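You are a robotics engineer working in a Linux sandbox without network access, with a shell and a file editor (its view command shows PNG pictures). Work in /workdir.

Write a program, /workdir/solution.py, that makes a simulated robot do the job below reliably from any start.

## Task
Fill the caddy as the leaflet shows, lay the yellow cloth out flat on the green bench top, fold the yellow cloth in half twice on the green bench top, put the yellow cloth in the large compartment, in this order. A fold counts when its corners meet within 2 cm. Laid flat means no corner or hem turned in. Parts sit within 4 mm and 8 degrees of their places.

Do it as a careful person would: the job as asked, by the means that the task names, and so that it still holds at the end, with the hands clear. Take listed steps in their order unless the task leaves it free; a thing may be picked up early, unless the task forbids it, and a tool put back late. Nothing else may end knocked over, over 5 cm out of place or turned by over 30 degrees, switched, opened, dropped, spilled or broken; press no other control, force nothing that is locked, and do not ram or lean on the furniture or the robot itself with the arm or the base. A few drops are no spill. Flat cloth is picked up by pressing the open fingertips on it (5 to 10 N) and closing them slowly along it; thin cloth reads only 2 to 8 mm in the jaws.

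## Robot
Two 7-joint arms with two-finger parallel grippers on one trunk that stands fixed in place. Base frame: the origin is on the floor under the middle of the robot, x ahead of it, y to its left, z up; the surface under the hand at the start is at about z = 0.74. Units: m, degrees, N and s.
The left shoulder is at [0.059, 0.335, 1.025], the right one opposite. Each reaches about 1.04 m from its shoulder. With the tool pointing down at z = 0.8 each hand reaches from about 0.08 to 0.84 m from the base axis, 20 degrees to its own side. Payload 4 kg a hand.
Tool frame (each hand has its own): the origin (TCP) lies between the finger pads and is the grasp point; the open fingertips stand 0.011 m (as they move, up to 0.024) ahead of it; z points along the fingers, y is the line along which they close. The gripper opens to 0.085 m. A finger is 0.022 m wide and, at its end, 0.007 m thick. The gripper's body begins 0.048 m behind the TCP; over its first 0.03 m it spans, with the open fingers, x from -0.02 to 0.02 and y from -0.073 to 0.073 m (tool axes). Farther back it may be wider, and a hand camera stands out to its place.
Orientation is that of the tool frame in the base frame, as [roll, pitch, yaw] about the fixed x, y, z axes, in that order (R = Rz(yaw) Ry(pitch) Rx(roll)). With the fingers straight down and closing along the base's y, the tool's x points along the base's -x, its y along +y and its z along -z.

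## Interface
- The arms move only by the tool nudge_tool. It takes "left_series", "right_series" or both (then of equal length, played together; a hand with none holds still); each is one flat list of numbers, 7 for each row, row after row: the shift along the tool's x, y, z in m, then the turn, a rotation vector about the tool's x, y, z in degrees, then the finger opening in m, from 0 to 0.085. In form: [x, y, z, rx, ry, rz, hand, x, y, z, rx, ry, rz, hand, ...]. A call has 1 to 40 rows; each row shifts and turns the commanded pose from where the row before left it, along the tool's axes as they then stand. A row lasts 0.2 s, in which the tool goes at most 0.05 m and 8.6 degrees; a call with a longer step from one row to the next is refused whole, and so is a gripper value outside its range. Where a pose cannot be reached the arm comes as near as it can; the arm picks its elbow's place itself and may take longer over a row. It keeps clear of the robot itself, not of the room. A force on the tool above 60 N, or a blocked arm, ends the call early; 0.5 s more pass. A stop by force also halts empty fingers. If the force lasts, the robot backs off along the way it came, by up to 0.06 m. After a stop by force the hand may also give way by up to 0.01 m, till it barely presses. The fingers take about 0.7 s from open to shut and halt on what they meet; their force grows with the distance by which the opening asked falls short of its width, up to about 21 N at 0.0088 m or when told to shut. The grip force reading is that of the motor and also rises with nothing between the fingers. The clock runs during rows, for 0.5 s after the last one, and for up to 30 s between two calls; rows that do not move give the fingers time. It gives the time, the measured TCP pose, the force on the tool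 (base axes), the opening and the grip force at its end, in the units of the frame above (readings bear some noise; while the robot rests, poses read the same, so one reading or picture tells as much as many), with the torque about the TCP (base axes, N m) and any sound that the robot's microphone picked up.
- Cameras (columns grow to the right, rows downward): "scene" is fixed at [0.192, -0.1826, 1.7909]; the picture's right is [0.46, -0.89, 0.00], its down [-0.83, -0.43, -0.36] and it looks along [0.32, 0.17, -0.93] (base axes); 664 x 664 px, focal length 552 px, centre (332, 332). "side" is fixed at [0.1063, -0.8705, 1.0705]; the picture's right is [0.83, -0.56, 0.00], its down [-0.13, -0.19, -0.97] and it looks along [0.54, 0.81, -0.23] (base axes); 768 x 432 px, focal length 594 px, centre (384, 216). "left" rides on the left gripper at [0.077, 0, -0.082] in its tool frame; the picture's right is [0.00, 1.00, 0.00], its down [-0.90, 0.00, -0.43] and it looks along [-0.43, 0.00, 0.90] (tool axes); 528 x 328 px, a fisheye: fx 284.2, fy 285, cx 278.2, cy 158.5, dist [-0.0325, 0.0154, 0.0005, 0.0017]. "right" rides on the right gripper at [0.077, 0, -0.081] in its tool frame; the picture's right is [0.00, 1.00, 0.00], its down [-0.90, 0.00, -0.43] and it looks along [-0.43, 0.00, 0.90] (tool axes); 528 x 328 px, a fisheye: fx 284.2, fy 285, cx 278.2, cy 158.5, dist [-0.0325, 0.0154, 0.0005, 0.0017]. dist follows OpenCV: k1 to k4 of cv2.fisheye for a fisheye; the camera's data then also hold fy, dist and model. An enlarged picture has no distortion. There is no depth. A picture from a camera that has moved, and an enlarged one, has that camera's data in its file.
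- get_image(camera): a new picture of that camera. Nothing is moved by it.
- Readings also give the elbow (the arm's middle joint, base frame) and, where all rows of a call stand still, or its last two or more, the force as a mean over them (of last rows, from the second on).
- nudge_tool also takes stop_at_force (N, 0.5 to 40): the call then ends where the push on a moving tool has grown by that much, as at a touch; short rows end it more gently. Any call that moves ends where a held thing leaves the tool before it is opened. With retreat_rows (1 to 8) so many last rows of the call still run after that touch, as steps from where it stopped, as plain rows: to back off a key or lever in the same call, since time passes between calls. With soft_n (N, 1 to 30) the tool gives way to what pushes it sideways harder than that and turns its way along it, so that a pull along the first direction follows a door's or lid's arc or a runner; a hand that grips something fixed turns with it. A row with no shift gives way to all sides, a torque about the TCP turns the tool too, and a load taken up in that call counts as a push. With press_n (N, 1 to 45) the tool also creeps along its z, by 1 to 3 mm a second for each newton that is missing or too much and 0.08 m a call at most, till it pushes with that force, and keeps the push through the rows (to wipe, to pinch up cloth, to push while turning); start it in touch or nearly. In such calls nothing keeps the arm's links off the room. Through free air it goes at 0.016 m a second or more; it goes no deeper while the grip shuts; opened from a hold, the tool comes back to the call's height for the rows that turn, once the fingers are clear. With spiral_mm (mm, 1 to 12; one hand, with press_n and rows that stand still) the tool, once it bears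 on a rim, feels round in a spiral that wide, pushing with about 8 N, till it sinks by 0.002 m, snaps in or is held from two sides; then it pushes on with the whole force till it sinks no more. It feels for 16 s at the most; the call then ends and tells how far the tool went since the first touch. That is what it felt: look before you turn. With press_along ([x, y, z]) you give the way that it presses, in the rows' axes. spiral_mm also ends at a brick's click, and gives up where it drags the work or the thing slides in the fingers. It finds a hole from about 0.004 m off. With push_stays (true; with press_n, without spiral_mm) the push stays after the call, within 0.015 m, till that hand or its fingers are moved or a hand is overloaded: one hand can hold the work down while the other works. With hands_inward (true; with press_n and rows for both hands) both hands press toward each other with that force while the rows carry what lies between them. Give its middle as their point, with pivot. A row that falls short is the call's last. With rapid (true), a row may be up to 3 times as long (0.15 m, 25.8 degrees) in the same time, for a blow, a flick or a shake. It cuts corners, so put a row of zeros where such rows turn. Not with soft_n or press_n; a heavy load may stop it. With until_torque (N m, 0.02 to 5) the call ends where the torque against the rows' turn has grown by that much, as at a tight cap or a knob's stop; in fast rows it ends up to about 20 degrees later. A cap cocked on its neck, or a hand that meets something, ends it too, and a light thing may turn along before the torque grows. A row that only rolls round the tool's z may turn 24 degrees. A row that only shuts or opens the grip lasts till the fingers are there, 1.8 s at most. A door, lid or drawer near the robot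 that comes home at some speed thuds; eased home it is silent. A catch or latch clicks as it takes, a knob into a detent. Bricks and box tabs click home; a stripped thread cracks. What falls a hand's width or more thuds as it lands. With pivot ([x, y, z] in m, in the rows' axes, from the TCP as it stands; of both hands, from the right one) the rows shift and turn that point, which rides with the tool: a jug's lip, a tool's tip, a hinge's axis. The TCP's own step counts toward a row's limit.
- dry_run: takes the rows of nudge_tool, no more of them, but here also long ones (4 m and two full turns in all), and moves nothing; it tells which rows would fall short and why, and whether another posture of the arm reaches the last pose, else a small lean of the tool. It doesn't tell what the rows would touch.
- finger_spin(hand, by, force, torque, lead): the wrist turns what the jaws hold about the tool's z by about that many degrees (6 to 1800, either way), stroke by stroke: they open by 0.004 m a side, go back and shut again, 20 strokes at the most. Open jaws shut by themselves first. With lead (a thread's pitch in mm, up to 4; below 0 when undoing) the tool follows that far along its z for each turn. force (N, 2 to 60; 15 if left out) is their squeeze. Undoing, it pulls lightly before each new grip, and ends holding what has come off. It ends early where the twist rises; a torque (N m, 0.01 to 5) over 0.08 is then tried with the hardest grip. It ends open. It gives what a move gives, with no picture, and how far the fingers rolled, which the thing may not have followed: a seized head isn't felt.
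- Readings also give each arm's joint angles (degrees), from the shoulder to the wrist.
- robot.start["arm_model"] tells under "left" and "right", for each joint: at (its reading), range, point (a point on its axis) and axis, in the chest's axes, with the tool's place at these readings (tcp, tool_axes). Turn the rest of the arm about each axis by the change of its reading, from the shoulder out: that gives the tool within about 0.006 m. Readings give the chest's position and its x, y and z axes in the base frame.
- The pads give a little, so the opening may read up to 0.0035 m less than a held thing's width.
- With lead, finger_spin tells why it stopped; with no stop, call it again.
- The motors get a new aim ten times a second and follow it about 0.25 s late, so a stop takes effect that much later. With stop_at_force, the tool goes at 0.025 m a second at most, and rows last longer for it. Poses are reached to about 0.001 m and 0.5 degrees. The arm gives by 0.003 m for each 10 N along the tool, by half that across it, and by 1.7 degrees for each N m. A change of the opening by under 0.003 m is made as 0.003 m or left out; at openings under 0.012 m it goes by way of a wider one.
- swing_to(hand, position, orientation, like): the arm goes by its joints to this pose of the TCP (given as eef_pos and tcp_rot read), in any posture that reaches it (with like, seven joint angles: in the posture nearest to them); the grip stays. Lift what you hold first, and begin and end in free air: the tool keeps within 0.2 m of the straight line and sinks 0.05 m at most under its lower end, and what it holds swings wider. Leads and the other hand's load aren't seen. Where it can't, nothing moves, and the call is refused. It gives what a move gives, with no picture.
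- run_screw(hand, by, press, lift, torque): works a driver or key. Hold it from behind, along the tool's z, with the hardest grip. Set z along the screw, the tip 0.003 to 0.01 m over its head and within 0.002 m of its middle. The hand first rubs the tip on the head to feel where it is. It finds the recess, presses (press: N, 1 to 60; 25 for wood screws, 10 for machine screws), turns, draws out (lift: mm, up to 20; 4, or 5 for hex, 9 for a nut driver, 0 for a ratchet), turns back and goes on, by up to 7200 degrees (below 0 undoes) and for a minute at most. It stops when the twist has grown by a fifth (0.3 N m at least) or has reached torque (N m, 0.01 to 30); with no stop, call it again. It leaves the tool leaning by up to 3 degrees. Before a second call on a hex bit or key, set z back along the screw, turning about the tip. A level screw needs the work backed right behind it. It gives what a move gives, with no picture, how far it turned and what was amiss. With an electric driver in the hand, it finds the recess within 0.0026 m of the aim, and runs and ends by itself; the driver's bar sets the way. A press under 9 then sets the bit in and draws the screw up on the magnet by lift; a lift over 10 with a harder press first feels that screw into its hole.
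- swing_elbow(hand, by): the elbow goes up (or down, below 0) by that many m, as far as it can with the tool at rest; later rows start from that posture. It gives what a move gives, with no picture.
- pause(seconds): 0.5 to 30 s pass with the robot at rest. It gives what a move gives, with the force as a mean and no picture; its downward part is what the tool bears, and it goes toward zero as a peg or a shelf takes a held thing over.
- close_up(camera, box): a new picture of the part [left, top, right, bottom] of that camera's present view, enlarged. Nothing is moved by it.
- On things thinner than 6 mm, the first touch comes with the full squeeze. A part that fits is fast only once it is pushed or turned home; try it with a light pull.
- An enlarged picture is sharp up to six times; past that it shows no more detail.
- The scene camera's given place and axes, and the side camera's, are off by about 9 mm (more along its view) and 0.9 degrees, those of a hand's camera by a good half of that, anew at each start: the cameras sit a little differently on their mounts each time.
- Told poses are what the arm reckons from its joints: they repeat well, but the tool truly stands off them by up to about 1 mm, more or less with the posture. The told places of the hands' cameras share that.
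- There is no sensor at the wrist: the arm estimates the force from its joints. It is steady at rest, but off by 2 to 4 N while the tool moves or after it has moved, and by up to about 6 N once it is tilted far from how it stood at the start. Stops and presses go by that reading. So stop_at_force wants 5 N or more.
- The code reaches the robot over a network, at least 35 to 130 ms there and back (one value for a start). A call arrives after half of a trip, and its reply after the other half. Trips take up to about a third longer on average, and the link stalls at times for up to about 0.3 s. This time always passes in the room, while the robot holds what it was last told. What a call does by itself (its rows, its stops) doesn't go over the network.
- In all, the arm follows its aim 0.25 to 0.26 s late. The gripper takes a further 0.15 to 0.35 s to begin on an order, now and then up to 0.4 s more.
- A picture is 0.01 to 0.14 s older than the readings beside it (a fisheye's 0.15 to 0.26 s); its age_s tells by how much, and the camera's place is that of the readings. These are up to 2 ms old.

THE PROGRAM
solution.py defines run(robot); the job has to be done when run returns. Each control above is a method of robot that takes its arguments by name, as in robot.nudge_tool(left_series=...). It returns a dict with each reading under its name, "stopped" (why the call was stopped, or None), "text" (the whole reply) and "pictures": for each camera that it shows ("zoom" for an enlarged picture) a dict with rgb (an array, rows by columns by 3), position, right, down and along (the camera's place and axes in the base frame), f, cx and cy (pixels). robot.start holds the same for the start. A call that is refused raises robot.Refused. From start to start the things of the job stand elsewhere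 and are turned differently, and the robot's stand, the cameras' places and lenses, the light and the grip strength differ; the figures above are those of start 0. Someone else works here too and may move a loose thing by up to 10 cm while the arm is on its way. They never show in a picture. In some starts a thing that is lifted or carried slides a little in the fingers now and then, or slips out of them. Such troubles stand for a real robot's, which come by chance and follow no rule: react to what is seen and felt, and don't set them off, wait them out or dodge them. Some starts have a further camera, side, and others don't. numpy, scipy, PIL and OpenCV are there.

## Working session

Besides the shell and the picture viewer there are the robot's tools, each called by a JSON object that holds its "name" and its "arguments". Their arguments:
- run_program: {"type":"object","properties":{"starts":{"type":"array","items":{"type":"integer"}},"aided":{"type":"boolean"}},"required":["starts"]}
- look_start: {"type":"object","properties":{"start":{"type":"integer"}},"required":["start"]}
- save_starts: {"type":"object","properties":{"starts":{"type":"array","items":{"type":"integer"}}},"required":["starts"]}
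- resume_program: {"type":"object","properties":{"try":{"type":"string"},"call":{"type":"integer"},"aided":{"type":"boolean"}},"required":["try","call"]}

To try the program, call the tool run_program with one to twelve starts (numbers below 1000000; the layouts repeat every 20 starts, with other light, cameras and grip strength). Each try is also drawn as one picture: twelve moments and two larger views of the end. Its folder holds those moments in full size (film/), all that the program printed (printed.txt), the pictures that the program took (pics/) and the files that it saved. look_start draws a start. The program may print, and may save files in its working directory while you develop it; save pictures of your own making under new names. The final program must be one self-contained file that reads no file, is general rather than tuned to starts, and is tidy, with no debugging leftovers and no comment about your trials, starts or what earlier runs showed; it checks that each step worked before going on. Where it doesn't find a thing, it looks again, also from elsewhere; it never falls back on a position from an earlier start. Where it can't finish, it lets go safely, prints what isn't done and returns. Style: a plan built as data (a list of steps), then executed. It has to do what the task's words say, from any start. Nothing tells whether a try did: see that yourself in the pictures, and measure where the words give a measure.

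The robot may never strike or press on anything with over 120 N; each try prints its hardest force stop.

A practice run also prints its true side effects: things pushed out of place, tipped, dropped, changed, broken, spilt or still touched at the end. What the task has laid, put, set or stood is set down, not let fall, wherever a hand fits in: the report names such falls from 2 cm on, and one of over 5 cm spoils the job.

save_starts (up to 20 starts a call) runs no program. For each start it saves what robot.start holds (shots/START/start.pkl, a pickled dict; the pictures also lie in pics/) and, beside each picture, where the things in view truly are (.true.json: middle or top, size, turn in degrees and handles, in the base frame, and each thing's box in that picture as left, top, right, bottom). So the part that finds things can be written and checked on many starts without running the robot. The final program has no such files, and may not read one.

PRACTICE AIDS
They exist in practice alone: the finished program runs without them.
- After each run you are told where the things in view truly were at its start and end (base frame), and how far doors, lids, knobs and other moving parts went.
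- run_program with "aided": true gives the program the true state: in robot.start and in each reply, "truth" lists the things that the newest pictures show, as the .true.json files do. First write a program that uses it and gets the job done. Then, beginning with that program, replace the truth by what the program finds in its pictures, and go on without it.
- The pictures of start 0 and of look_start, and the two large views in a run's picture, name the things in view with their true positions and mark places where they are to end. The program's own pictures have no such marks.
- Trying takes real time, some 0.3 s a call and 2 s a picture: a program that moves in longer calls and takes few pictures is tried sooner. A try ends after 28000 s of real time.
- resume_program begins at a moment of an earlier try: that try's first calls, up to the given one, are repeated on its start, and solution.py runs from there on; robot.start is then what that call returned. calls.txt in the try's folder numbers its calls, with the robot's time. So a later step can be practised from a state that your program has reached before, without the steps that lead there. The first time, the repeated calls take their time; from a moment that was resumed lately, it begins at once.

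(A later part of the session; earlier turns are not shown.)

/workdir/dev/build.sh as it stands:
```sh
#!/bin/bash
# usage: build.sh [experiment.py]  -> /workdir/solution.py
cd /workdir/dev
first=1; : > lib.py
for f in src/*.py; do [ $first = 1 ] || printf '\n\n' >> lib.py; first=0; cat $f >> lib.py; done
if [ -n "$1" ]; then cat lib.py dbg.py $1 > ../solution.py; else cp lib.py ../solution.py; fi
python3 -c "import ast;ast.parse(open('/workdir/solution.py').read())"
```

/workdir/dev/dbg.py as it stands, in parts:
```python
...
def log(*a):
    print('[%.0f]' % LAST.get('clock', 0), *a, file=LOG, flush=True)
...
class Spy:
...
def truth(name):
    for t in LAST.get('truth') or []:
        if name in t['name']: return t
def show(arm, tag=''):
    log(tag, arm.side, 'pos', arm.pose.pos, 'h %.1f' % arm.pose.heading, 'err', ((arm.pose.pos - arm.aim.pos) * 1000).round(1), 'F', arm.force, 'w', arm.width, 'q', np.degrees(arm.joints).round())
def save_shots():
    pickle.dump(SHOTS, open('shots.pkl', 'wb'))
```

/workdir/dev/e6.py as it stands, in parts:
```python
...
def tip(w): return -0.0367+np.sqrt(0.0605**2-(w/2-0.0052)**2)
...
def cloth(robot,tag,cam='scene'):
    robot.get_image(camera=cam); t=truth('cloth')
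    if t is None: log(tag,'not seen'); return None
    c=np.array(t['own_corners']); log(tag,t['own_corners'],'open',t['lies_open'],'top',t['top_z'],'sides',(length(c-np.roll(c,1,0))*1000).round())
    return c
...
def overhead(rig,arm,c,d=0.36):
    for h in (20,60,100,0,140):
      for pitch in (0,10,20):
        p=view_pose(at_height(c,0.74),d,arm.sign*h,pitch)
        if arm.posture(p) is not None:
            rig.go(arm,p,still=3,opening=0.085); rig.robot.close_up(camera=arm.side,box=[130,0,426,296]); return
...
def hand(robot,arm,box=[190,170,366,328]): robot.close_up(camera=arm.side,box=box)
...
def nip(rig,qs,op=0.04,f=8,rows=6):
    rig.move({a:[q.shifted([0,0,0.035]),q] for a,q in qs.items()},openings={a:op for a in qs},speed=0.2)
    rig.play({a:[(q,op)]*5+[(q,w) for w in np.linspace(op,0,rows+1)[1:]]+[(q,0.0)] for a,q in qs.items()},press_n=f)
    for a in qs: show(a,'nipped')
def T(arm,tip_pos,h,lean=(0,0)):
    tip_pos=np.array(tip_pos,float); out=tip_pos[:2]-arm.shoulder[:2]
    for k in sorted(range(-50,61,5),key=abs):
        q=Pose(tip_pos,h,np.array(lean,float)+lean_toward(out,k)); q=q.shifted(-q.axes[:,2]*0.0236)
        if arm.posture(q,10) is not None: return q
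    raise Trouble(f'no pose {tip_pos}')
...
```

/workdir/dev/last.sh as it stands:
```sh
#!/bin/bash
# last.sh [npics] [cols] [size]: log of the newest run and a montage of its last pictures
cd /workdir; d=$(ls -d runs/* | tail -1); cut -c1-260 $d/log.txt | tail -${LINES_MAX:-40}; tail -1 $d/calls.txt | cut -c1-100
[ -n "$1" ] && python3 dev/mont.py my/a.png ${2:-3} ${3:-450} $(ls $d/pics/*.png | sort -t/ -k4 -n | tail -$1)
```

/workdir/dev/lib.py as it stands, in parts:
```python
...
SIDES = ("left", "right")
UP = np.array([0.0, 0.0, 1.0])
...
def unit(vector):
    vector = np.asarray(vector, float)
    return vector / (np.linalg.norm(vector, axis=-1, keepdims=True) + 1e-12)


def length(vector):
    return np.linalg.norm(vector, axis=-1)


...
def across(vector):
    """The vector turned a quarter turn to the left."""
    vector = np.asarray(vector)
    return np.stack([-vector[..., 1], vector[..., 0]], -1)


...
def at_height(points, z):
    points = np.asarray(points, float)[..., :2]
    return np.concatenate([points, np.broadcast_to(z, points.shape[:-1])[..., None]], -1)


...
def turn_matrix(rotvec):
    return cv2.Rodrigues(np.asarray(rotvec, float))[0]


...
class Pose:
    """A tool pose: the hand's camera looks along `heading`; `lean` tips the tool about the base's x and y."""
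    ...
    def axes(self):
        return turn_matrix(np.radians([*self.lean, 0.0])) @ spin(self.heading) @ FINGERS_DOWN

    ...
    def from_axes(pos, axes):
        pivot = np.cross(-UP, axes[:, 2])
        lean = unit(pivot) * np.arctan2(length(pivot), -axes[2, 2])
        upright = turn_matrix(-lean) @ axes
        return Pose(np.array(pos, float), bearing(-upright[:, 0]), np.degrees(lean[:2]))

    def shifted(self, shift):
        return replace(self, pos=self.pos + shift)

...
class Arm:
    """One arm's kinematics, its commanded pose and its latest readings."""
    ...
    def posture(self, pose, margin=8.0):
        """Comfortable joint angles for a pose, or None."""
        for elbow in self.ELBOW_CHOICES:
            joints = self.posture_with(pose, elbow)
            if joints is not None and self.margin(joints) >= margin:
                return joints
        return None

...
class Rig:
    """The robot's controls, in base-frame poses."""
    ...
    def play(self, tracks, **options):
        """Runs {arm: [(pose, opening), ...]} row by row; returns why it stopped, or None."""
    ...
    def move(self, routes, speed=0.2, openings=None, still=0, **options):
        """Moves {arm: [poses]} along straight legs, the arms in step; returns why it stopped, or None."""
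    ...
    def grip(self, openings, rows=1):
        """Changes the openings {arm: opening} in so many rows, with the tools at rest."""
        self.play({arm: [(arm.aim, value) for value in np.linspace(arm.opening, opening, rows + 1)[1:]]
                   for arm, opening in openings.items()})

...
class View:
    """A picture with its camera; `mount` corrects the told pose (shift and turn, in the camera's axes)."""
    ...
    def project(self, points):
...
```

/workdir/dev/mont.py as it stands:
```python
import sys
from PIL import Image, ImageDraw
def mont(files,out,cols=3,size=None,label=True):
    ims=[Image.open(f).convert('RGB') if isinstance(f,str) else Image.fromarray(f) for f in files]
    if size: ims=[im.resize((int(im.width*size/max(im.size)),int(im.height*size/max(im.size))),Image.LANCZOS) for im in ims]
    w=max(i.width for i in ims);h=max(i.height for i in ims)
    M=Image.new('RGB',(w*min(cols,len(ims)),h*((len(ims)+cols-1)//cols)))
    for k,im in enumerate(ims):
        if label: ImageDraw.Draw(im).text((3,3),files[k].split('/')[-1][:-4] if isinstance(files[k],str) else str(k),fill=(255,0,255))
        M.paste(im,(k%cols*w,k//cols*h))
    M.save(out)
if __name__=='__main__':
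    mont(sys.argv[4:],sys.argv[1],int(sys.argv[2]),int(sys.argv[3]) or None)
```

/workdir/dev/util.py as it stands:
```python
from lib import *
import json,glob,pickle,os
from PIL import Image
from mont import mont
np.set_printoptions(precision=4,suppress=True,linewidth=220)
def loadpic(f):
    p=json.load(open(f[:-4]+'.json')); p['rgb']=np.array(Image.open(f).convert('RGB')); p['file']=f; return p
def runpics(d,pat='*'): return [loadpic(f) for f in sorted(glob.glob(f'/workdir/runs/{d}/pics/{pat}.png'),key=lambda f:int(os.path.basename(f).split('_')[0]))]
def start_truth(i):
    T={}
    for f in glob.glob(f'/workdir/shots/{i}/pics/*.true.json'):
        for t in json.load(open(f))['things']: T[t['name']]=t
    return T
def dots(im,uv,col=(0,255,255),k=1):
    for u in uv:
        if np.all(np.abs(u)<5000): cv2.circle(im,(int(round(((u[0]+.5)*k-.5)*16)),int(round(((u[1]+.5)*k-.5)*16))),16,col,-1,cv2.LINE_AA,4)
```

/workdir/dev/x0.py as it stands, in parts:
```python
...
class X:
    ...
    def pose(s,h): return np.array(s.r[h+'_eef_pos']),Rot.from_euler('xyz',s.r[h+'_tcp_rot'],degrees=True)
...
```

View /workdir/my/a.png

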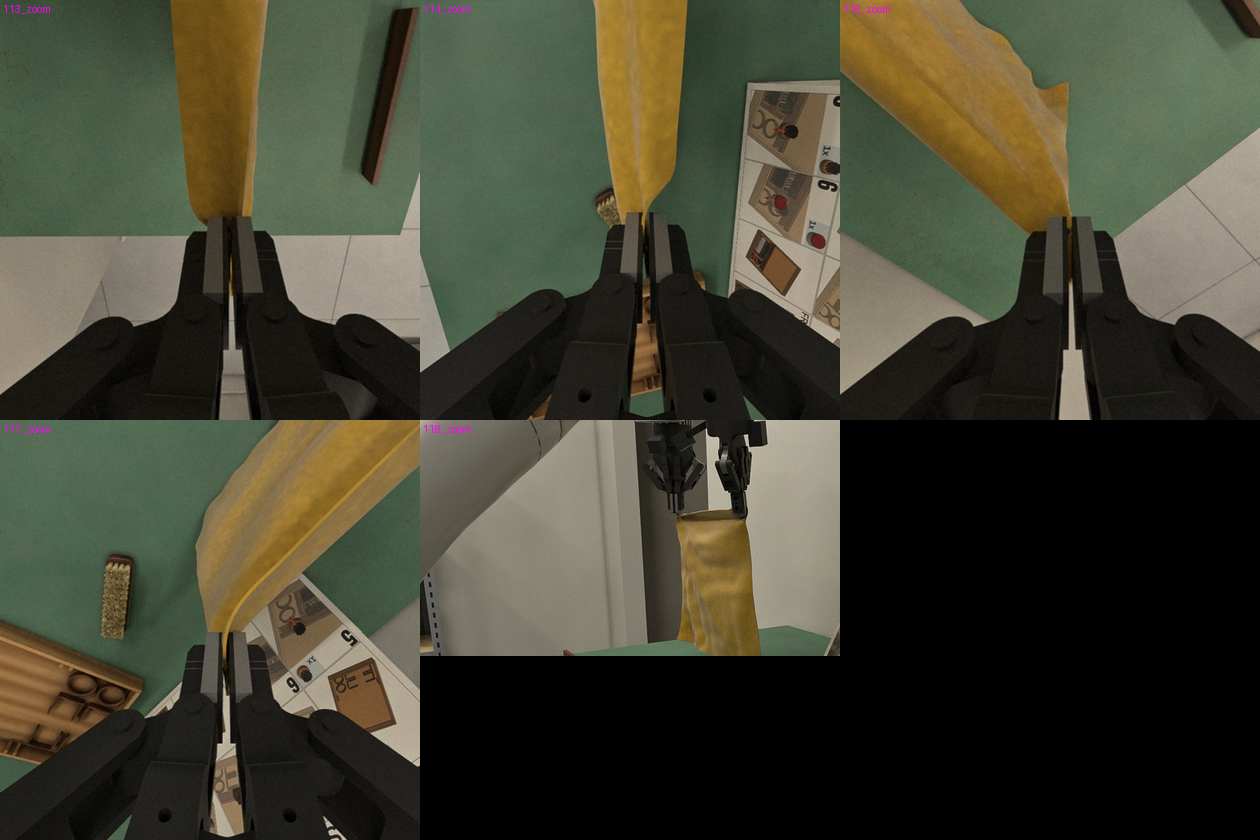

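```bash
cd /workdir; cat >> dev/common.py <<'EOF'
def corner_pose(arm,tip_pos,hem,body,phi,bend,flip=1):
    """hem: level unit vector toward the other hand; body: level direction of trailing; phi: cloth's angle from hanging."""
    hem=at_height(hem,0); down=-UP*np.cos(np.radians(phi))+at_height(body,0)*np.sin(np.radians(phi))
    D=unit(hem+down); X=unit(down-hem)*flip
    n=np.cross(D,X); n=n*np.sign(-n[2]+1e-6*(-n[:2]@body))
    Z=D*np.cos(np.radians(bend))+n*np.sin(np.radians(bend))
    return Pose.from_axes(tip_pos-Z*0.0236,np.array([X,np.cross(Z,X),Z]).T)
EOF
cat dev/common.py > dev/e6.py; cat >> dev/e6.py <<'EOF'
def run(robot):
  robot=Spy(robot); rig=Rig(robot); L,R=rig.left,rig.right
  L.opening=R.opening=0
  try:
    def both(x,z,phi,bend,gap=0.255): 
        o={a:corner_pose(a,np.array([x,0.17+a.sign*gap/2,z]),np.array([0,-a.sign]),np.array([1.,0]),phi,bend) for a in (L,R)}
        log([(round(q.heading),q.lean.round(),a.posture(q) is not None) for a,q in o.items()]); return o
    def go(*W,**k): rig.move({a:[w[a] for w in W] for a in (L,R)},speed=0.14,**k); log(L.force,R.force,L.width,R.width)
    go(both(0.70,1.04,0,0,0.245),still=2)
    robot.close_up(camera='side',box=[160,0,380,220]); log(truth('cloth')['own_corners'])
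    go(both(0.77,1.02,10,0),still=2); hand(robot,L,[120,30,420,328]); hand(robot,R,[120,30,420,328])
    go(both(0.75,0.98,20,5),both(0.56,0.79,60,35),both(0.47,0.748,90,60),still=1)
    cloth(robot,'down','side')
    rig.grip({L:0.02,R:0.02},2)
    rig.move({a:[a.aim.shifted([-0.015,a.sign*0.015,0.015]),a.aim.shifted([0.0,a.sign*0.06,0.12])] for a in (L,R)})
    rig.go(R,Pose(np.array([0.45,-0.25,0.98]),-110))
    C=cloth(robot,'laid'); overhead(rig,L,C.mean(0),0.42)
  finally: save_shots()
EOF
dev/build.sh e6.py; cat > /tmp/t.py <<'EOF'
import sys; sys.path.insert(0,'/workdir/dev')
from util import *
exec(open('/workdir/dev/common.py').read())
st=pickle.load(open('/workdir/shots/0/start.pkl','rb'))
for x,z,phi,b in ((.7,1.04,0,0),(.77,1.02,10,0),(.75,.98,20,5),(.56,.79,60,35),(.47,.748,90,60)):
  for s in SIDES:
    a=Arm(s,st); q=corner_pose(a,np.array([x,0.17+a.sign*.128,z]),np.array([0,-a.sign]),np.array([1.,0]),phi,b); j=a.posture(q); print(s,round(q.heading),q.axes[:,2].round(2),None if j is None else np.degrees(j).round())
EOF
python3 /tmp/t.py
```

```text
left -90 [ 0.   -0.71 -0.71] [-23.  61. -30.  25. -19. 103. -87.]
right 90 [ 0.    0.71 -0.71] [   4.   56.  -30.   35.  -18.   77. -107.]
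left -94 [ 0.12 -0.71 -0.7 ] None
right 94 [ 0.12  0.71 -0.7 ] [   6.   63.  -30.   23.  -14.   75. -100.]
left -100 [ 0.16 -0.7  -0.69] [-26.  61. -30.  38. -21.  83. -67.]
right 100 [ 0.16  0.7  -0.69] [  2.  58. -30.  45. -18.  59. -87.]
left -125 [ 0.21 -0.58 -0.79] [-40.  50. -30. 104. -30.  34. -10.]
right 125 [ 0.21  0.58 -0.79] [  4.  50. -30. 102. -47.   9. -29.]
left -135 [ 0.35 -0.35 -0.87] [ -38.   44.  -30.  133. -140.   10.  113.]
right 135 [ 0.35  0.35 -0.87] [ 20.  48. -30. 118. 126.  21. 157.]
```

```bash
cd /workdir; sed -i 's/np.array(\[1.,0\]),phi,bend) for/np.array([1.,0]),phi,bend,-1) for/; s/both(0.77,1.02,10,0)/both(0.76,1.02,25,5)/; s/both(0.75,0.98,20,5),both(0.56,0.79,60,35),both(0.47,0.748,90,60)/both(0.74,0.98,30,10),both(0.56,0.79,60,45),both(0.475,0.748,90,72)/' dev/e6.py; dev/build.sh e6.py; sed -i 's/phi,b);/phi,b,-1);/; s/^for x,z.*/for x,z,phi,b in ((.7,1.04,0,0),(.76,1.02,25,5),(.74,.98,30,10),(.56,.79,60,45),(.475,.748,90,72)):/' /tmp/t.py; python3 /tmp/t.py
```

```text
left 90 [ 0.   -0.71 -0.71] [-23.  61. -30.  25. -19. 103.  93.]
right -90 [ 0.    0.71 -0.71] [  4.  56. -30.  35. -18.  77.  73.]
left 78 [ 0.22 -0.7  -0.68] [-26.  58. -30.  38. -22.  82. 115.]
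right -78 [ 0.22  0.7  -0.68] [  2.  55. -30.  45. -18.  57.  94.]
left 74 [ 0.2  -0.7  -0.69] [-28.  57. -30.  48. -22.  77. 123.]
right -74 [ 0.2   0.7  -0.69] [  1.  54. -30.  53. -19.  52. 101.]
left 53 [ 0.08 -0.5  -0.86] [-34.  49. -30.  96. -12.  42. 149.]
right -53 [ 0.08  0.5  -0.86] [  6.  51. -30.  91.  -7.  25. 110.]
left 45 [ 0.22 -0.22 -0.95] [-28.  41. -30. 125.  36.   8. 107.]
right -45 [ 0.22  0.22 -0.95] [ 22.  48. -30. 104.  58.  24.  43.]
```

{"name": "resume_program", "arguments": {"try": "024_start0", "call": 85, "aided": true}}

```text
start 0: the program ran to its end; ended at 202 s after 13 calls; force stops 0; side effects: caddy brush black on the floor; caddy dauber on the floor; caddy tin on the floor; picture: runs/025_start0/film.png
truly, at the start (base frame, m): wooden caddy middle [0.602, -0.34, 0.755], turned 97.0 degrees; divider middle [0.385, 0.171, 0.758], turned -89.0 degrees; cream shoe brush middle [0.63, -0.097, 0.759], turned 122.0 degrees; black shoe brush middle [0.472, 0.231, 0.759], turned -76.0 degrees; round dauber middle [0.569, 0.365, 0.758], turned 64.0 degrees; red wax tin middle [0.533, 0.113, 0.752], turned -120.0 degrees; yellow cloth middle [0.663, 0.229, 0.763], its own corners [[0.652, 0.242, 0.741], [0.665, 0.139, 0.741], [0.658, 0.328, 0.757], [0.635, 0.34, 0.741]], 21% lying open; green bench top top [0.68, -0.1, 0.74], turned -90.0 degrees; large compartment top [0.544, -0.348, 0.746], turned 97.0 degrees
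truly, at the end (base frame, m): wooden caddy middle [0.602, -0.34, 0.755], turned 97.0 degrees; divider middle [0.414, 0.332, 0.758], turned -89.0 degrees; cream shoe brush middle [0.631, -0.097, 0.759], turned 121.0 degrees; round dauber middle [0.271, 0.933, 0.017], turned 158.0 degrees; red wax tin middle [0.287, 0.566, 0.012], turned -48.0 degrees; yellow cloth middle [0.595, 0.176, 0.742], its own corners [[0.446, 0.312, 0.749], [0.705, 0.279, 0.741], [0.748, 0.034, 0.744], [0.462, 0.036, 0.751]], 97% lying open; green bench top top [0.68, -0.1, 0.74], turned -90.0 degrees; large compartment top [0.544, -0.348, 0.746], turned 97.0 degrees
```

```bash
cd /workdir; dev/last.sh 6 3 420
```

```text
[183] [(90, array([-45.,  -0.]), True), (-90, array([45., -0.]), True)]
[186] [0.4  2.71 0.4 ] [ 0.55 -0.27  0.55] 0.0016 0.0024
[186] [[0.7, 0.296, 1.051], [0.665, 0.287, 0.773], [0.71, 0.034, 0.768], [0.7, 0.042, 1.043]]
[186] [(78, array([-45., -14.]), True), (-78, array([ 45., -14.]), True)]
[188] [0.09 2.14 0.31] [-0.12 -0.28  0.23] 0.0016 0.0024
[188] [(74, array([-45., -13.]), True), (-74, array([ 45., -13.]), True)]
[188] [(53, array([-30.,  -5.]), True), (-53, array([30., -5.]), True)]
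[188] [(45, array([-13., -13.]), True), (-45, array([ 13., -13.]), True)]
[193] [0.3 0.3 1.2] [0.4 2.6 1. ] 0.0016 0.0024
[193] down [[0.468, 0.296, 0.759], [0.706, 0.279, 0.741], [0.748, 0.034, 0.744], [0.474, 0.039, 0.755]] open 0.92 top 0.765 sides [257. 239. 249. 274.]
[199] laid [[0.446, 0.312, 0.749], [0.705, 0.279, 0.741], [0.748, 0.034, 0.744], [0.462, 0.036, 0.751]] open 0.97 top 0.758 sides [276. 261. 249. 286.]
98 202.4 s close_up
```

View /workdir/my/a.png

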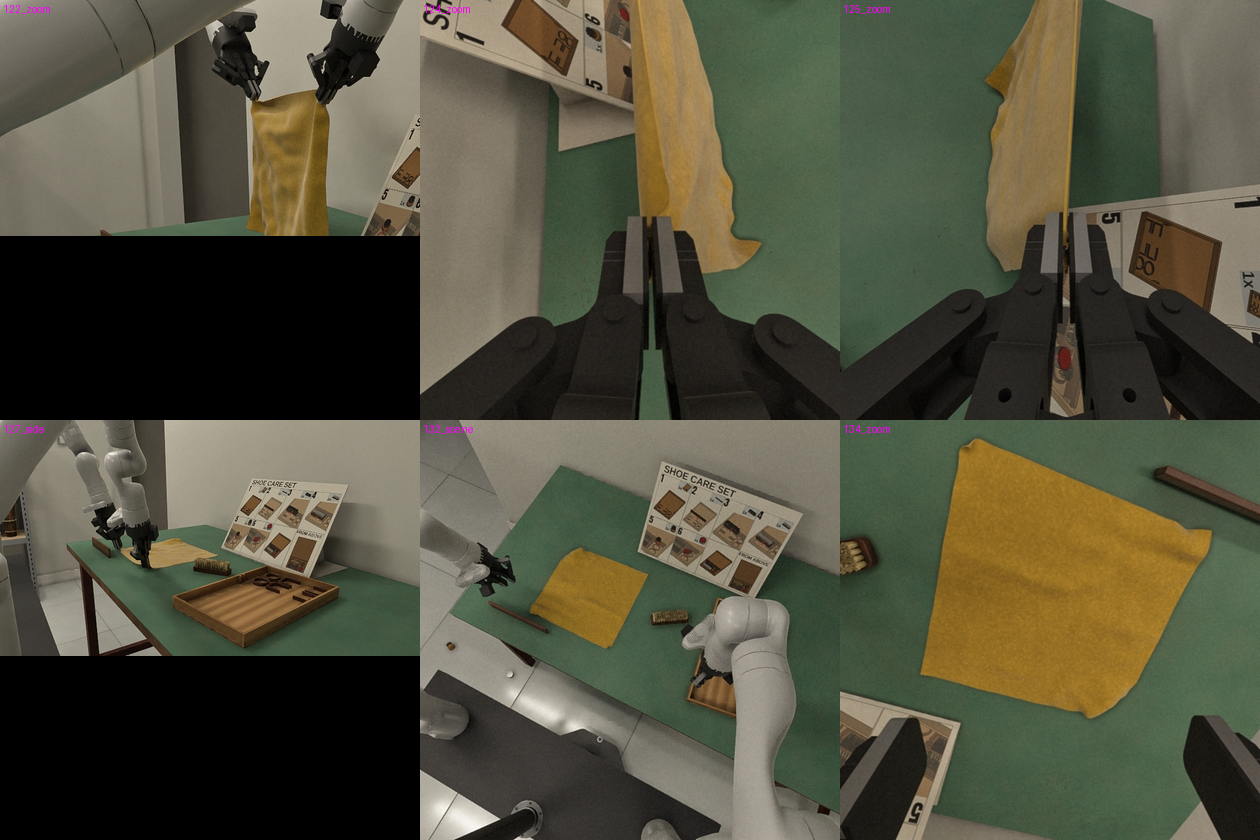

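```bash
cd /workdir
sed -n '88,95p' runs/025_start0/calls.txt; cat dev/common.py > dev/e6.py; cat >> dev/e6.py <<'EOF'
def run(robot):
  robot=Spy(robot); rig=Rig(robot); L,R=rig.left,rig.right
  L.opening=R.opening=0
  try:
    for sh in ([-0.02,-0.035,0],[-0.015,-0.035,0]):
        rig.move({a:[a.aim.shifted(sh)] for a in (L,R)},speed=0.1,still=1); cloth(robot,'dragged','side')
    rig.grip({L:0.02,R:0.02},2)
    rig.move({a:[a.aim.shifted([-0.005,a.sign*0.02,0.015]),a.aim.shifted([0.0,a.sign*0.06,0.12])] for a in (L,R)})
    rig.go(R,Pose(np.array([0.45,-0.25,0.98]),-110))
    C=cloth(robot,'laid'); overhead(rig,L,C.mean(0),0.42)
  finally: save_shots()
EOF
dev/build.sh e6.py
```

```text
88 188.3 s nudge_tool
89 188.4 s close_up
90 188.4 s close_up
91 193.0 s nudge_tool
92 193.1 s get_image
93 194.8 s nudge_tool
94 196.4 s nudge_tool
95 199.3 s nudge_tool
```

{"name": "resume_program", "arguments": {"try": "025_start0", "call": 92, "aided": true}}

```text
start 0: the program ran to its end; ended at 210 s after 10 calls; force stops 0; side effects: caddy brush black on the floor; caddy dauber on the floor; caddy tin on the floor; picture: runs/026_start0/film.png
truly, at the start (base frame, m): wooden caddy middle [0.602, -0.34, 0.755], turned 97.0 degrees; divider middle [0.385, 0.171, 0.758], turned -89.0 degrees; cream shoe brush middle [0.63, -0.097, 0.759], turned 122.0 degrees; black shoe brush middle [0.472, 0.231, 0.759], turned -76.0 degrees; round dauber middle [0.569, 0.365, 0.758], turned 64.0 degrees; red wax tin middle [0.533, 0.113, 0.752], turned -120.0 degrees; yellow cloth middle [0.663, 0.229, 0.763], its own corners [[0.652, 0.242, 0.741], [0.665, 0.139, 0.741], [0.658, 0.328, 0.757], [0.635, 0.34, 0.741]], 21% lying open; green bench top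 top [0.68, -0.1, 0.74], turned -90.0 degrees; large compartment top [0.544, -0.348, 0.746], turned 97.0 degrees
truly, at the end (base frame, m): wooden caddy middle [0.602, -0.34, 0.755], turned 97.0 degrees; divider middle [0.396, 0.332, 0.744], turned -90.0 degrees; cream shoe brush middle [0.631, -0.097, 0.759], turned 121.0 degrees; round dauber middle [0.271, 0.933, 0.017], turned 158.0 degrees; red wax tin middle [0.287, 0.566, 0.012], turned -48.0 degrees; yellow cloth middle [0.559, 0.108, 0.742], its own corners [[0.413, 0.236, 0.751], [0.693, 0.261, 0.741], [0.714, -0.031, 0.744], [0.43, -0.036, 0.75]], 97% lying open; green bench top top [0.68, -0.1, 0.74], turned -90.0 degrees; large compartment top [0.544, -0.348, 0.746], turned 97.0 degrees
```

```bash
cd /workdir; dev/last.sh 1 1 450
```

```text
[195] dragged [[0.448, 0.261, 0.758], [0.709, 0.295, 0.741], [0.729, 0.004, 0.744], [0.454, 0.004, 0.755]] open 0.93 top 0.765 sides [257. 264. 292. 275.]
[196] dragged [[0.433, 0.226, 0.758], [0.693, 0.261, 0.741], [0.714, -0.031, 0.744], [0.438, -0.031, 0.755]] open 0.93 top 0.765 sides [257. 263. 293. 276.]
[206] laid [[0.413, 0.236, 0.751], [0.693, 0.261, 0.741], [0.714, -0.031, 0.744], [0.43, -0.036, 0.75]] open 0.97 top 0.757 sides [273. 281. 293. 284.]
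102 209.6 s close_up
```

View /workdir/my/a.png

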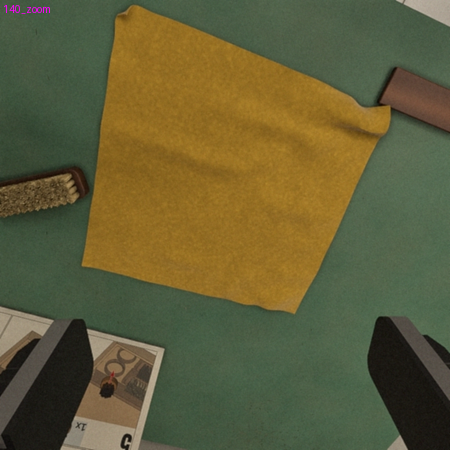

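```bash
cd /workdir; cat dev/common.py > dev/e6.py; cat >> dev/e6.py <<'EOF'
def run(robot):
  robot=Spy(robot); rig=Rig(robot); L,R=rig.left,rig.right
  try:
    C=np.array(truth('cloth')['own_corners'])[:,:2]; c=C.mean(0)
    src={L:C[1],R:C[2]}; dst={L:np.array([0.408,0.242]),R:np.array([0.424,-0.044])}
    hem=unit(C[1]-C[2]); body=-across(hem); op=0.042
    qs={}
    for a in (L,R):
        d=unit(-body-a.sign*hem)
        q=corner_pose(a,at_height(src[a]+d*0.012,0.7435),-a.sign*hem,body,-90,83,-1); qs[a]=q.shifted([0,0,-0.001]); log(q.heading,q.lean,a.posture(q))
    rig.move({a:[q.shifted([0,0,0.08])] for a,q in qs.items()},openings={L:op,R:op})
    nip(rig,qs,op=op,f=9)
    rig.move({a:[q.shifted([0,0,0.02])] for a,q in qs.items()},still=2); log(L.width,R.width)
    hand(robot,L,[170,70,386,286]);hand(robot,R,[170,70,386,286])
    if min(L.width,R.width)<0.001: return
    log([(a.pose.axes.T@(np.array(truth('cloth')['own_corners'][k])-a.pose.pos)*1000).round() for a,k in ((L,1),(R,2))])
    def both(s,z,phi,bend,i=0.014):
        return {a:corner_pose(a,at_height(src[a]*(1-s)+dst[a]*s-a.sign*hem*i+body*i*np.sin(np.radians(phi)),z),-a.sign*hem,body,phi,bend,-1) for a in (L,R)}
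    W=[both(0.25,0.82,-35,25),both(0.5,0.86,0,0),both(0.8,0.81,50,35),both(1,0.752,90,75)]
    rig.move({a:[w[a] for w in W] for a in (L,R)},speed=0.12,still=1); log(L.force,R.force,L.width,R.width)
    cloth(robot,'down','side')
    rig.grip({L:0.02,R:0.02},2)
    rig.move({a:[a.aim.shifted([-0.012,a.sign*0.012,0.015]),a.aim.shifted([0.0,a.sign*0.06,0.12])] for a in (L,R)})
    rig.go(R,Pose(np.array([0.45,-0.25,0.98]),-110))
    C=cloth(robot,'laid'); overhead(rig,L,C.mean(0),0.40)
  finally: save_shots()
EOF
dev/build.sh e6.py
```

```text
(no output)
```

{"name": "resume_program", "arguments": {"try": "026_start0", "call": 102, "aided": true}}

```text
start 0: the program crashed; ended at 210 s after 0 calls; force stops 0; side effects: caddy brush black on the floor; caddy dauber on the floor; caddy tin on the floor; picture: runs/027_start0/film.png
truly, at the start (base frame, m): wooden caddy middle [0.602, -0.34, 0.755], turned 97.0 degrees; divider middle [0.385, 0.171, 0.758], turned -89.0 degrees; cream shoe brush middle [0.63, -0.097, 0.759], turned 122.0 degrees; black shoe brush middle [0.472, 0.231, 0.759], turned -76.0 degrees; round dauber middle [0.569, 0.365, 0.758], turned 64.0 degrees; red wax tin middle [0.533, 0.113, 0.752], turned -120.0 degrees; yellow cloth middle [0.663, 0.229, 0.763], its own corners [[0.652, 0.242, 0.741], [0.665, 0.139, 0.741], [0.658, 0.328, 0.757], [0.635, 0.34, 0.741]], 21% lying open; green bench top top [0.68, -0.1, 0.74], turned -90.0 degrees; large compartment top [0.544, -0.348, 0.746], turned 97.0 degrees
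truly, at the end (base frame, m): wooden caddy middle [0.602, -0.34, 0.755], turned 97.0 degrees; divider middle [0.396, 0.332, 0.744], turned -90.0 degrees; cream shoe brush middle [0.631, -0.097, 0.759], turned 121.0 degrees; round dauber middle [0.271, 0.933, 0.017], turned 158.0 degrees; red wax tin middle [0.287, 0.566, 0.012], turned -48.0 degrees; yellow cloth middle [0.559, 0.108, 0.742], its own corners [[0.413, 0.236, 0.751], [0.693, 0.261, 0.741], [0.714, -0.031, 0.744], [0.43, -0.036, 0.75]], 97% lying open; green bench top top [0.68, -0.1, 0.74], turned -90.0 degrees; large compartment top [0.544, -0.348, 0.746], turned 97.0 degrees
Traceback (most recent call last):
  File "solution.py", line 513, in run
    rig.move({a:[q.shifted([0,0,0.08])] for a,q in qs.items()},openings={L:op,R:op})
    ~~~~~~~~^^^^^^^^^^^^^^^^^^^^^^^^^^^^^^^^^^^^^^^^^^^^^^^^^^^^^^^^^^^^^^^^^^^^^^^^
  File "solution.py", line 285, in move
    raise Trouble(f"the {arm.side} arm cannot reach {np.round(goal.pos, 3)}")
<run_path>.Trouble: the right arm cannot reach [ 0.707 -0.025  0.846]
```

```bash
cd /workdir; dev/last.sh 5 3 400
```

```text
[210] 139.11350472107412 [-5.2921  4.5819] [-0.1217  1.1555 -0.5214  0.9385  0.3996  1.2056  0.4272]
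[210] -130.8864952789259 [4.5819 5.2921] None
102 209.6 s close_up
```

View /workdir/my/a.png

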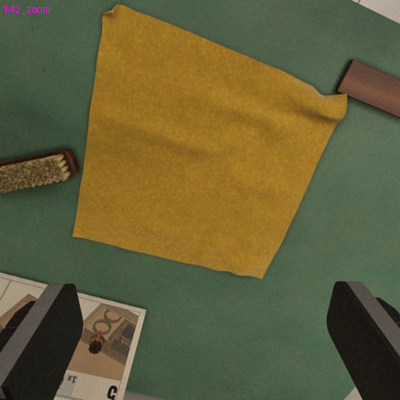

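```bash
cd /workdir; python3 - <<'EOF'
s=open('dev/common.py').read()
s=s.replace("def corner_pose(arm,tip_pos,hem,body,phi,bend,flip=1):","def corner_pose(arm,tip_pos,hem,body,phi,bend,flip=1,pitch=0):")
s=s.replace("    return Pose.from_axes(tip_pos-Z*0.0236,np.array([X,np.cross(Z,X),Z]).T)","    A=np.array([X,np.cross(Z,X),Z]).T@turn_matrix(np.radians([0,pitch,0]))\n    return Pose.from_axes(tip_pos-A[:,2]*0.0236,A)")
open('dev/common.py','w').write(s)
e=open('dev/e6.py').read(); e=e[e.index('def run('):]
e=e.replace("-90,83,-1); qs[a]=q.shifted([0,0,-0.001])","-90,83,-1,0 if a is L else 15); qs[a]=q.shifted([0,0,0 if a is L else 0.002])").replace("body,phi,bend,-1)","body,phi,bend,-1,0 if a is L else 15)").replace("[0,0,0.08]","[0,0,0.06]")
open('dev/e6.py','w').write(s+e)
EOF
dev/build.sh e6.py; cat > /tmp/t.py <<'EOF'
import sys; sys.path.insert(0,'/workdir/dev')
from util import *
exec(open('/workdir/dev/common.py').read())
a=Arm('right',pickle.load(open('/workdir/shots/0/start.pkl','rb')))
for x,z,phi,b in ((.705,.81,-90,83),(.64,.82,-35,25),(.57,.86,0,0),(.48,.81,50,35),(.43,.752,90,75)):
    q=corner_pose(a,np.array([x,-0.025,z]),np.array([0,1.]),np.array([1.,0]),phi,b,-1,15); j=a.posture(q); print(round(q.heading),q.axes[:,2].round(2),None if j is None else np.degrees(j).round())
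EOF
python3 /tmp/t.py
```

```text
-136 [ 0.1   0.27 -0.96] [  8.  62. -30.  53.  16.  58.  16.]
-116 [ 0.08  0.8  -0.59] [-12.  61. -30.  83. -45.  41.  98.]
-90 [ 0.    0.87 -0.5 ] [-16.  57. -30.  93. -53.  47. 130.]
-55 [-0.07  0.74 -0.67] [-12.  52. -30. 106. -49.  35. 160.]
-43 [-0.01  0.36 -0.93] [  6.  45. -30. 112.   5.  18. 106.]
```

{"name": "resume_program", "arguments": {"try": "026_start0", "call": 102, "aided": true}}

```text
start 0: the program ran to its end; ended at 225 s after 6 calls; force stops 0; side effects: caddy brush black on the floor; caddy dauber on the floor; caddy tin on the floor; polish cloth is still touched; picture: runs/028_start0/film.png
truly, at the start (base frame, m): wooden caddy middle [0.602, -0.34, 0.755], turned 97.0 degrees; divider middle [0.385, 0.171, 0.758], turned -89.0 degrees; cream shoe brush middle [0.63, -0.097, 0.759], turned 122.0 degrees; black shoe brush middle [0.472, 0.231, 0.759], turned -76.0 degrees; round dauber middle [0.569, 0.365, 0.758], turned 64.0 degrees; red wax tin middle [0.533, 0.113, 0.752], turned -120.0 degrees; yellow cloth middle [0.663, 0.229, 0.763], its own corners [[0.652, 0.242, 0.741], [0.665, 0.139, 0.741], [0.658, 0.328, 0.757], [0.635, 0.34, 0.741]], 21% lying open; green bench top top [0.68, -0.1, 0.74], turned -90.0 degrees; large compartment top [0.544, -0.348, 0.746], turned 97.0 degrees
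truly, at the end (base frame, m): wooden caddy middle [0.602, -0.34, 0.755], turned 97.0 degrees; divider middle [0.396, 0.332, 0.744], turned -90.0 degrees; cream shoe brush middle [0.631, -0.097, 0.759], turned 121.0 degrees; round dauber middle [0.271, 0.933, 0.017], turned 158.0 degrees; red wax tin middle [0.287, 0.566, 0.012], turned -48.0 degrees; yellow cloth middle [0.56, 0.106, 0.742], its own corners [[0.413, 0.236, 0.751], [0.683, 0.253, 0.758], [0.711, -0.029, 0.743], [0.431, -0.038, 0.75]], 97% lying open; green bench top top [0.68, -0.1, 0.74], turned -90.0 degrees; large compartment top [0.544, -0.348, 0.746], turned 97.0 degrees; shoe care set leaflet middle [0.909, -0.103, 0.873], turned -89.0 degrees
```

```bash
cd /workdir; dev/last.sh 5 3 400
```

```text
[210] 139.11350472107412 [-5.2921  4.5819] [-0.1217  1.1555 -0.5214  0.9385  0.3996  1.2056  0.4272]
[210] -131.80919082984377 [15.8444 -4.6721] [ 0.1434  1.1747 -0.5219  0.9347  0.3038  0.9303  0.3573]
[224] nipped left pos [0.6874 0.2537 0.7652] h 139.4 err [0. 0. 0.] F [0.26 2.88 8.49] w 0.0008 q [ -4.  64. -21.  54.  14.  67.  29.]
[224] nipped right pos [ 0.7065 -0.027   0.7666] h -131.8 err [0. 0. 0.] F [-0.13 -0.77  8.62] w 0.0 q [ 11.  66. -22.  53.   9.  52.  25.]
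[225] 0.0008 0.0
108 224.8 s close_up
```

View /workdir/my/a.png

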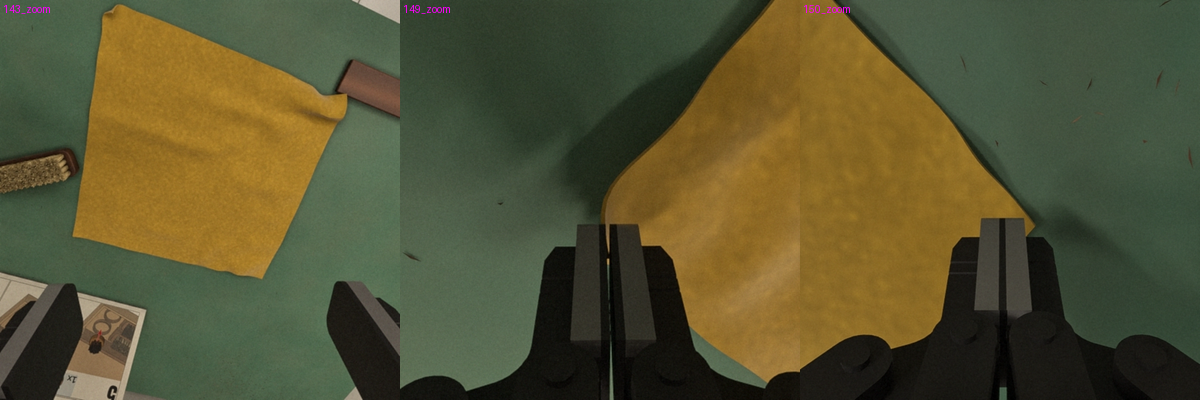

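```bash
cd /workdir; cat >> dev/common.py <<'EOF'
def sideshot(robot,p,r=0.05):
    v=View(SIDE[0]); u=v.project(p); k=r*v.focal[0]/length(p-v.origin)
    robot.close_up(camera='side',box=[float(x) for x in (u[0]-k,u[1]-k*0.8,u[0]+k,u[1]+k*0.4)])
SIDE=[]
EOF
cat dev/common.py > dev/e6.py; cat >> dev/e6.py <<'EOF'
def run(robot):
  robot=Spy(robot); rig=Rig(robot); L,R=rig.left,rig.right
  SIDE.append(robot.get_image(camera='side')['pictures']['side'])
  try:
   for inset,op,tilt in ((0.033,0.056,0),(0.014,0.05,2.5)):
    C=np.array(truth('cloth')['own_corners'])[:,:2]
    hem=unit(C[1]-C[2]); body=-across(hem); d=unit(-body+hem); p=at_height(C[2]+d*inset,0.744)
    q=corner_pose(R,p,hem,body,-90,90-tilt,-1,4).shifted([0,0,-0.002])
    rig.go(R,q.shifted([0,0,0.03]),q,opening=op)
    rig.play({R:[(q,op)]*5},press_n=8,push_stays=True)
    for w in (op-0.015,op-0.028,0.012,0.0):
        rig.play({R:[(R.aim,v) for v in np.linspace(R.opening,w,4)[1:]]},press_n=8,push_stays=True); sideshot(robot,p); log(w,R.width,R.pose.pos[2],R.force,truth('cloth')['own_corners'][2])
    rig.go(R,q.shifted([0,0,0.025]),still=1); sideshot(robot,p); log(R.width,truth('cloth')['own_corners'][2])
    rig.grip({R:0.04},2); sideshot(robot,p); log(R.width,truth('cloth')['own_corners'][2])
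  finally: save_shots()
EOF
dev/build.sh e6.py; sed -n '102,104p' runs/028_start0/calls.txt
```

```text
102 209.6 s close_up
103 213.7 s nudge_tool
104 214.8 s nudge_tool
```

{"name": "resume_program", "arguments": {"try": "028_start0", "call": 103, "aided": true}}

```text
start 0: the program ran to its end; ended at 243 s after 29 calls; force stops 0; side effects: caddy brush black on the floor; caddy dauber on the floor; caddy tin on the floor; picture: runs/029_start0/film.png
truly, at the start (base frame, m): wooden caddy middle [0.602, -0.34, 0.755], turned 97.0 degrees; divider middle [0.385, 0.171, 0.758], turned -89.0 degrees; cream shoe brush middle [0.63, -0.097, 0.759], turned 122.0 degrees; black shoe brush middle [0.472, 0.231, 0.759], turned -76.0 degrees; round dauber middle [0.569, 0.365, 0.758], turned 64.0 degrees; red wax tin middle [0.533, 0.113, 0.752], turned -120.0 degrees; yellow cloth middle [0.663, 0.229, 0.763], its own corners [[0.652, 0.242, 0.741], [0.665, 0.139, 0.741], [0.658, 0.328, 0.757], [0.635, 0.34, 0.741]], 21% lying open; green bench top top [0.68, -0.1, 0.74], turned -90.0 degrees; large compartment top [0.544, -0.348, 0.746], turned 97.0 degrees
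truly, at the end (base frame, m): wooden caddy middle [0.602, -0.34, 0.755], turned 97.0 degrees; divider middle [0.396, 0.332, 0.744], turned -90.0 degrees; cream shoe brush middle [0.631, -0.097, 0.759], turned 121.0 degrees; round dauber middle [0.271, 0.933, 0.017], turned 158.0 degrees; red wax tin middle [0.287, 0.566, 0.012], turned -48.0 degrees; yellow cloth middle [0.591, 0.079, 0.742], its own corners [[0.44, 0.212, 0.741], [0.729, 0.226, 0.741], [0.735, -0.057, 0.75], [0.467, -0.064, 0.75]], 95% lying open; green bench top top [0.68, -0.1, 0.74], turned -90.0 degrees; large compartment top [0.544, -0.348, 0.746], turned 97.0 degrees; shoe care set leaflet middle [0.909, -0.103, 0.873], turned -89.0 degrees
```

```bash
cd /workdir; dev/last.sh 12 4 380
```

```text
[219] 0.041 0.0408 0.7637 [-1.11  1.55  9.48] [0.71, -0.023, 0.74]
[221] 0.028 0.0281 0.7651 [-0.65  1.07  8.49] [0.705, -0.019, 0.74]
[222] 0.012 0.0124 0.7659 [-1.43  1.5   8.3 ] [0.699, -0.014, 0.741]
[224] 0.0 0.0024 0.7657 [-1.2   1.2   7.15] [0.699, -0.012, 0.74]
[225] 0.0024 [0.695, -0.021, 0.752]
[226] 0.0404 [0.721, -0.047, 0.742]
[230] 0.035 0.0364 0.764 [-0.45 -2.78  8.62] [0.727, -0.05, 0.745]
[232] 0.022000000000000002 0.0221 0.7651 [ 1.07 -1.43  8.13] [0.721, -0.042, 0.747]
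[234] 0.012 0.0124 0.7656 [-1.34  0.82  8.2 ] [0.716, -0.036, 0.749]
[240] 0.0 0.0029 0.7656 [-1.1   1.8   8.19] [0.714, -0.032, 0.746]
[241] 0.0024 [0.712, -0.038, 0.765]
[243] 0.0404 [0.735, -0.057, 0.75]
132 243.1 s close_up
```

View /workdir/my/a.png

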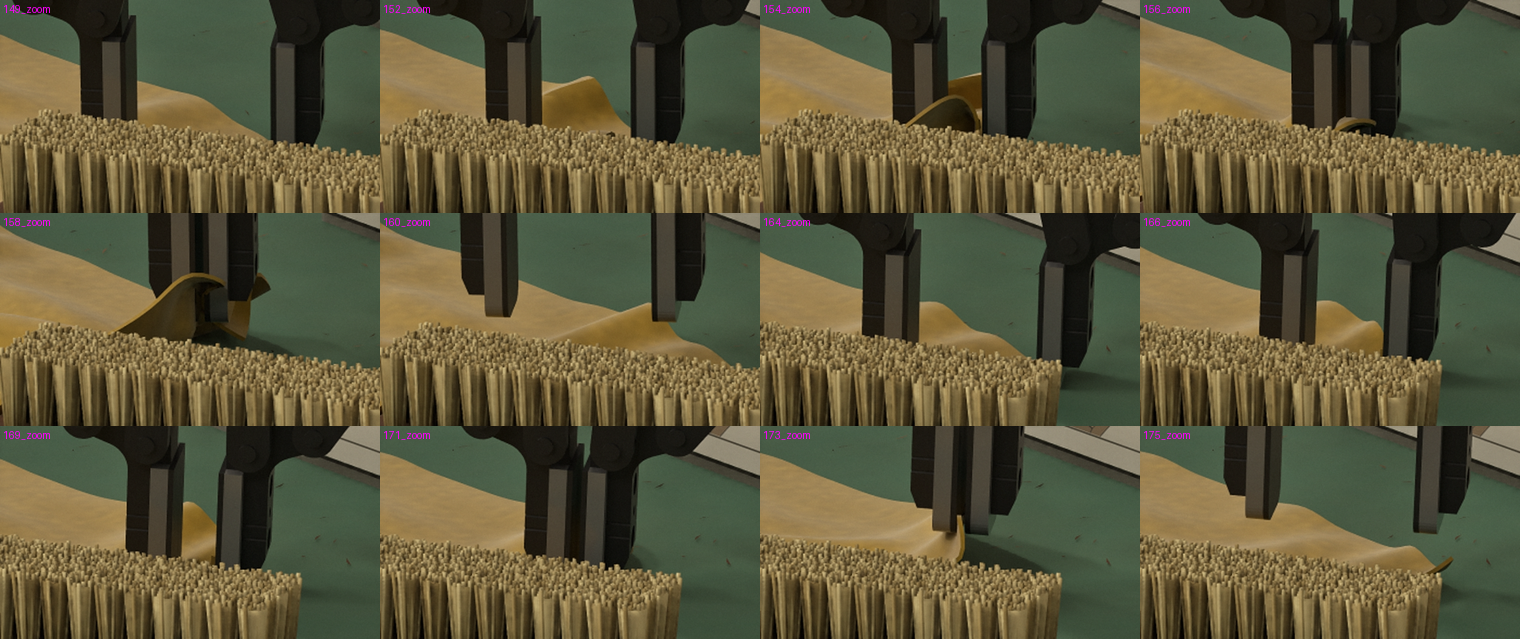

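```bash
cd /workdir; cat >> dev/common.py <<'EOF'
def scoop(rig,qs,ds,op=0.056,f=8,rows=8):
    """qs: final (closed) poses; ds: inward directions."""
    at=lambda a,w: qs[a].shifted(at_height(-ds[a]*w/2,0))
    dz=[0,0,tip(op)-0.0236]
    rig.move({a:[at(a,op).shifted([0,0,0.03]),at(a,op).shifted(dz)] for a in qs},openings={a:op for a in qs},speed=0.2)
    ws=[op]*4+list(np.linspace(op,0,rows+1)[1:])+[0]
    lag=[op]*2+ws[:-2]
    rig.play({a:[(at(a,v).shifted(dz),w) for w,v in zip(ws+[0,0],lag+[0,0])] for a in qs},press_n=f)
    for a in qs: show(a,'scooped')
EOF
cat dev/common.py > dev/e6.py; cat >> dev/e6.py <<'EOF'
def run(robot):
  robot=Spy(robot); rig=Rig(robot); L,R=rig.left,rig.right
  try:
    C=np.array(truth('cloth')['own_corners'])[:,:2]; c=C.mean(0)
    src={L:C[1],R:C[2]}; dst={L:np.array([0.408,0.242]),R:np.array([0.424,-0.044])}
    hem=unit(C[1]-C[2]); body=-across(hem); ds={a:unit(-body-a.sign*hem) for a in (L,R)}; D=0.052
    pit={L:0,R:6}
    qs={a:corner_pose(a,at_height(src[a]+ds[a]*D,0.7425),-a.sign*hem,body,-90,88,-1,pit[a]) for a in (L,R)}
    scoop(rig,qs,ds)
    rig.move({a:[q.shifted([0,0,0.02])] for a,q in qs.items()},still=2); log(L.width,R.width)
    hand(robot,L,[170,70,386,286]);hand(robot,R,[170,70,386,286]); log(truth('cloth')['own_corners'])
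    if min(L.width,R.width)<0.0007: return
    log([(a.pose.axes.T@(np.array(truth('cloth')['own_corners'][k])-a.pose.pos)*1000).round() for a,k in ((L,1),(R,2))])
    def both(s,z,phi,bend,i=D*0.707):
        return {a:corner_pose(a,at_height((src[a]-body*i)*(1-s)+(dst[a]+body*i)*s-a.sign*hem*(i-0.002),z),-a.sign*hem,body,phi,bend,-1,pit[a]) for a in (L,R)}
    W=[both(0.2,0.80,-40,35),both(0.5,0.835,0,0)]
    rig.move({a:[w[a] for w in W] for a in (L,R)},speed=0.12,still=1); log(L.force,R.force,L.width,R.width)
    robot.close_up(camera='side',box=[130,130,350,280])
    W=[both(0.8,0.80,50,30),both(1,0.760,90,60)]
    rig.move({a:[w[a] for w in W] for a in (L,R)},speed=0.12,still=1); log(L.force,R.force,L.width,R.width)
    robot.close_up(camera='side',box=[130,130,350,280])
    rig.grip({L:0.03,R:0.03},1)
    rig.move({a:[a.aim.shifted([-0.012,a.sign*0.012,0.025]),a.aim.shifted([0.0,a.sign*0.06,0.12])] for a in (L,R)})
    rig.go(R,Pose(np.array([0.45,-0.25,0.98]),-110))
    C=cloth(robot,'laid'); overhead(rig,L,C.mean(0),0.40)
  finally: save_shots()
EOF
dev/build.sh e6.py
```

```text
(no output)
```

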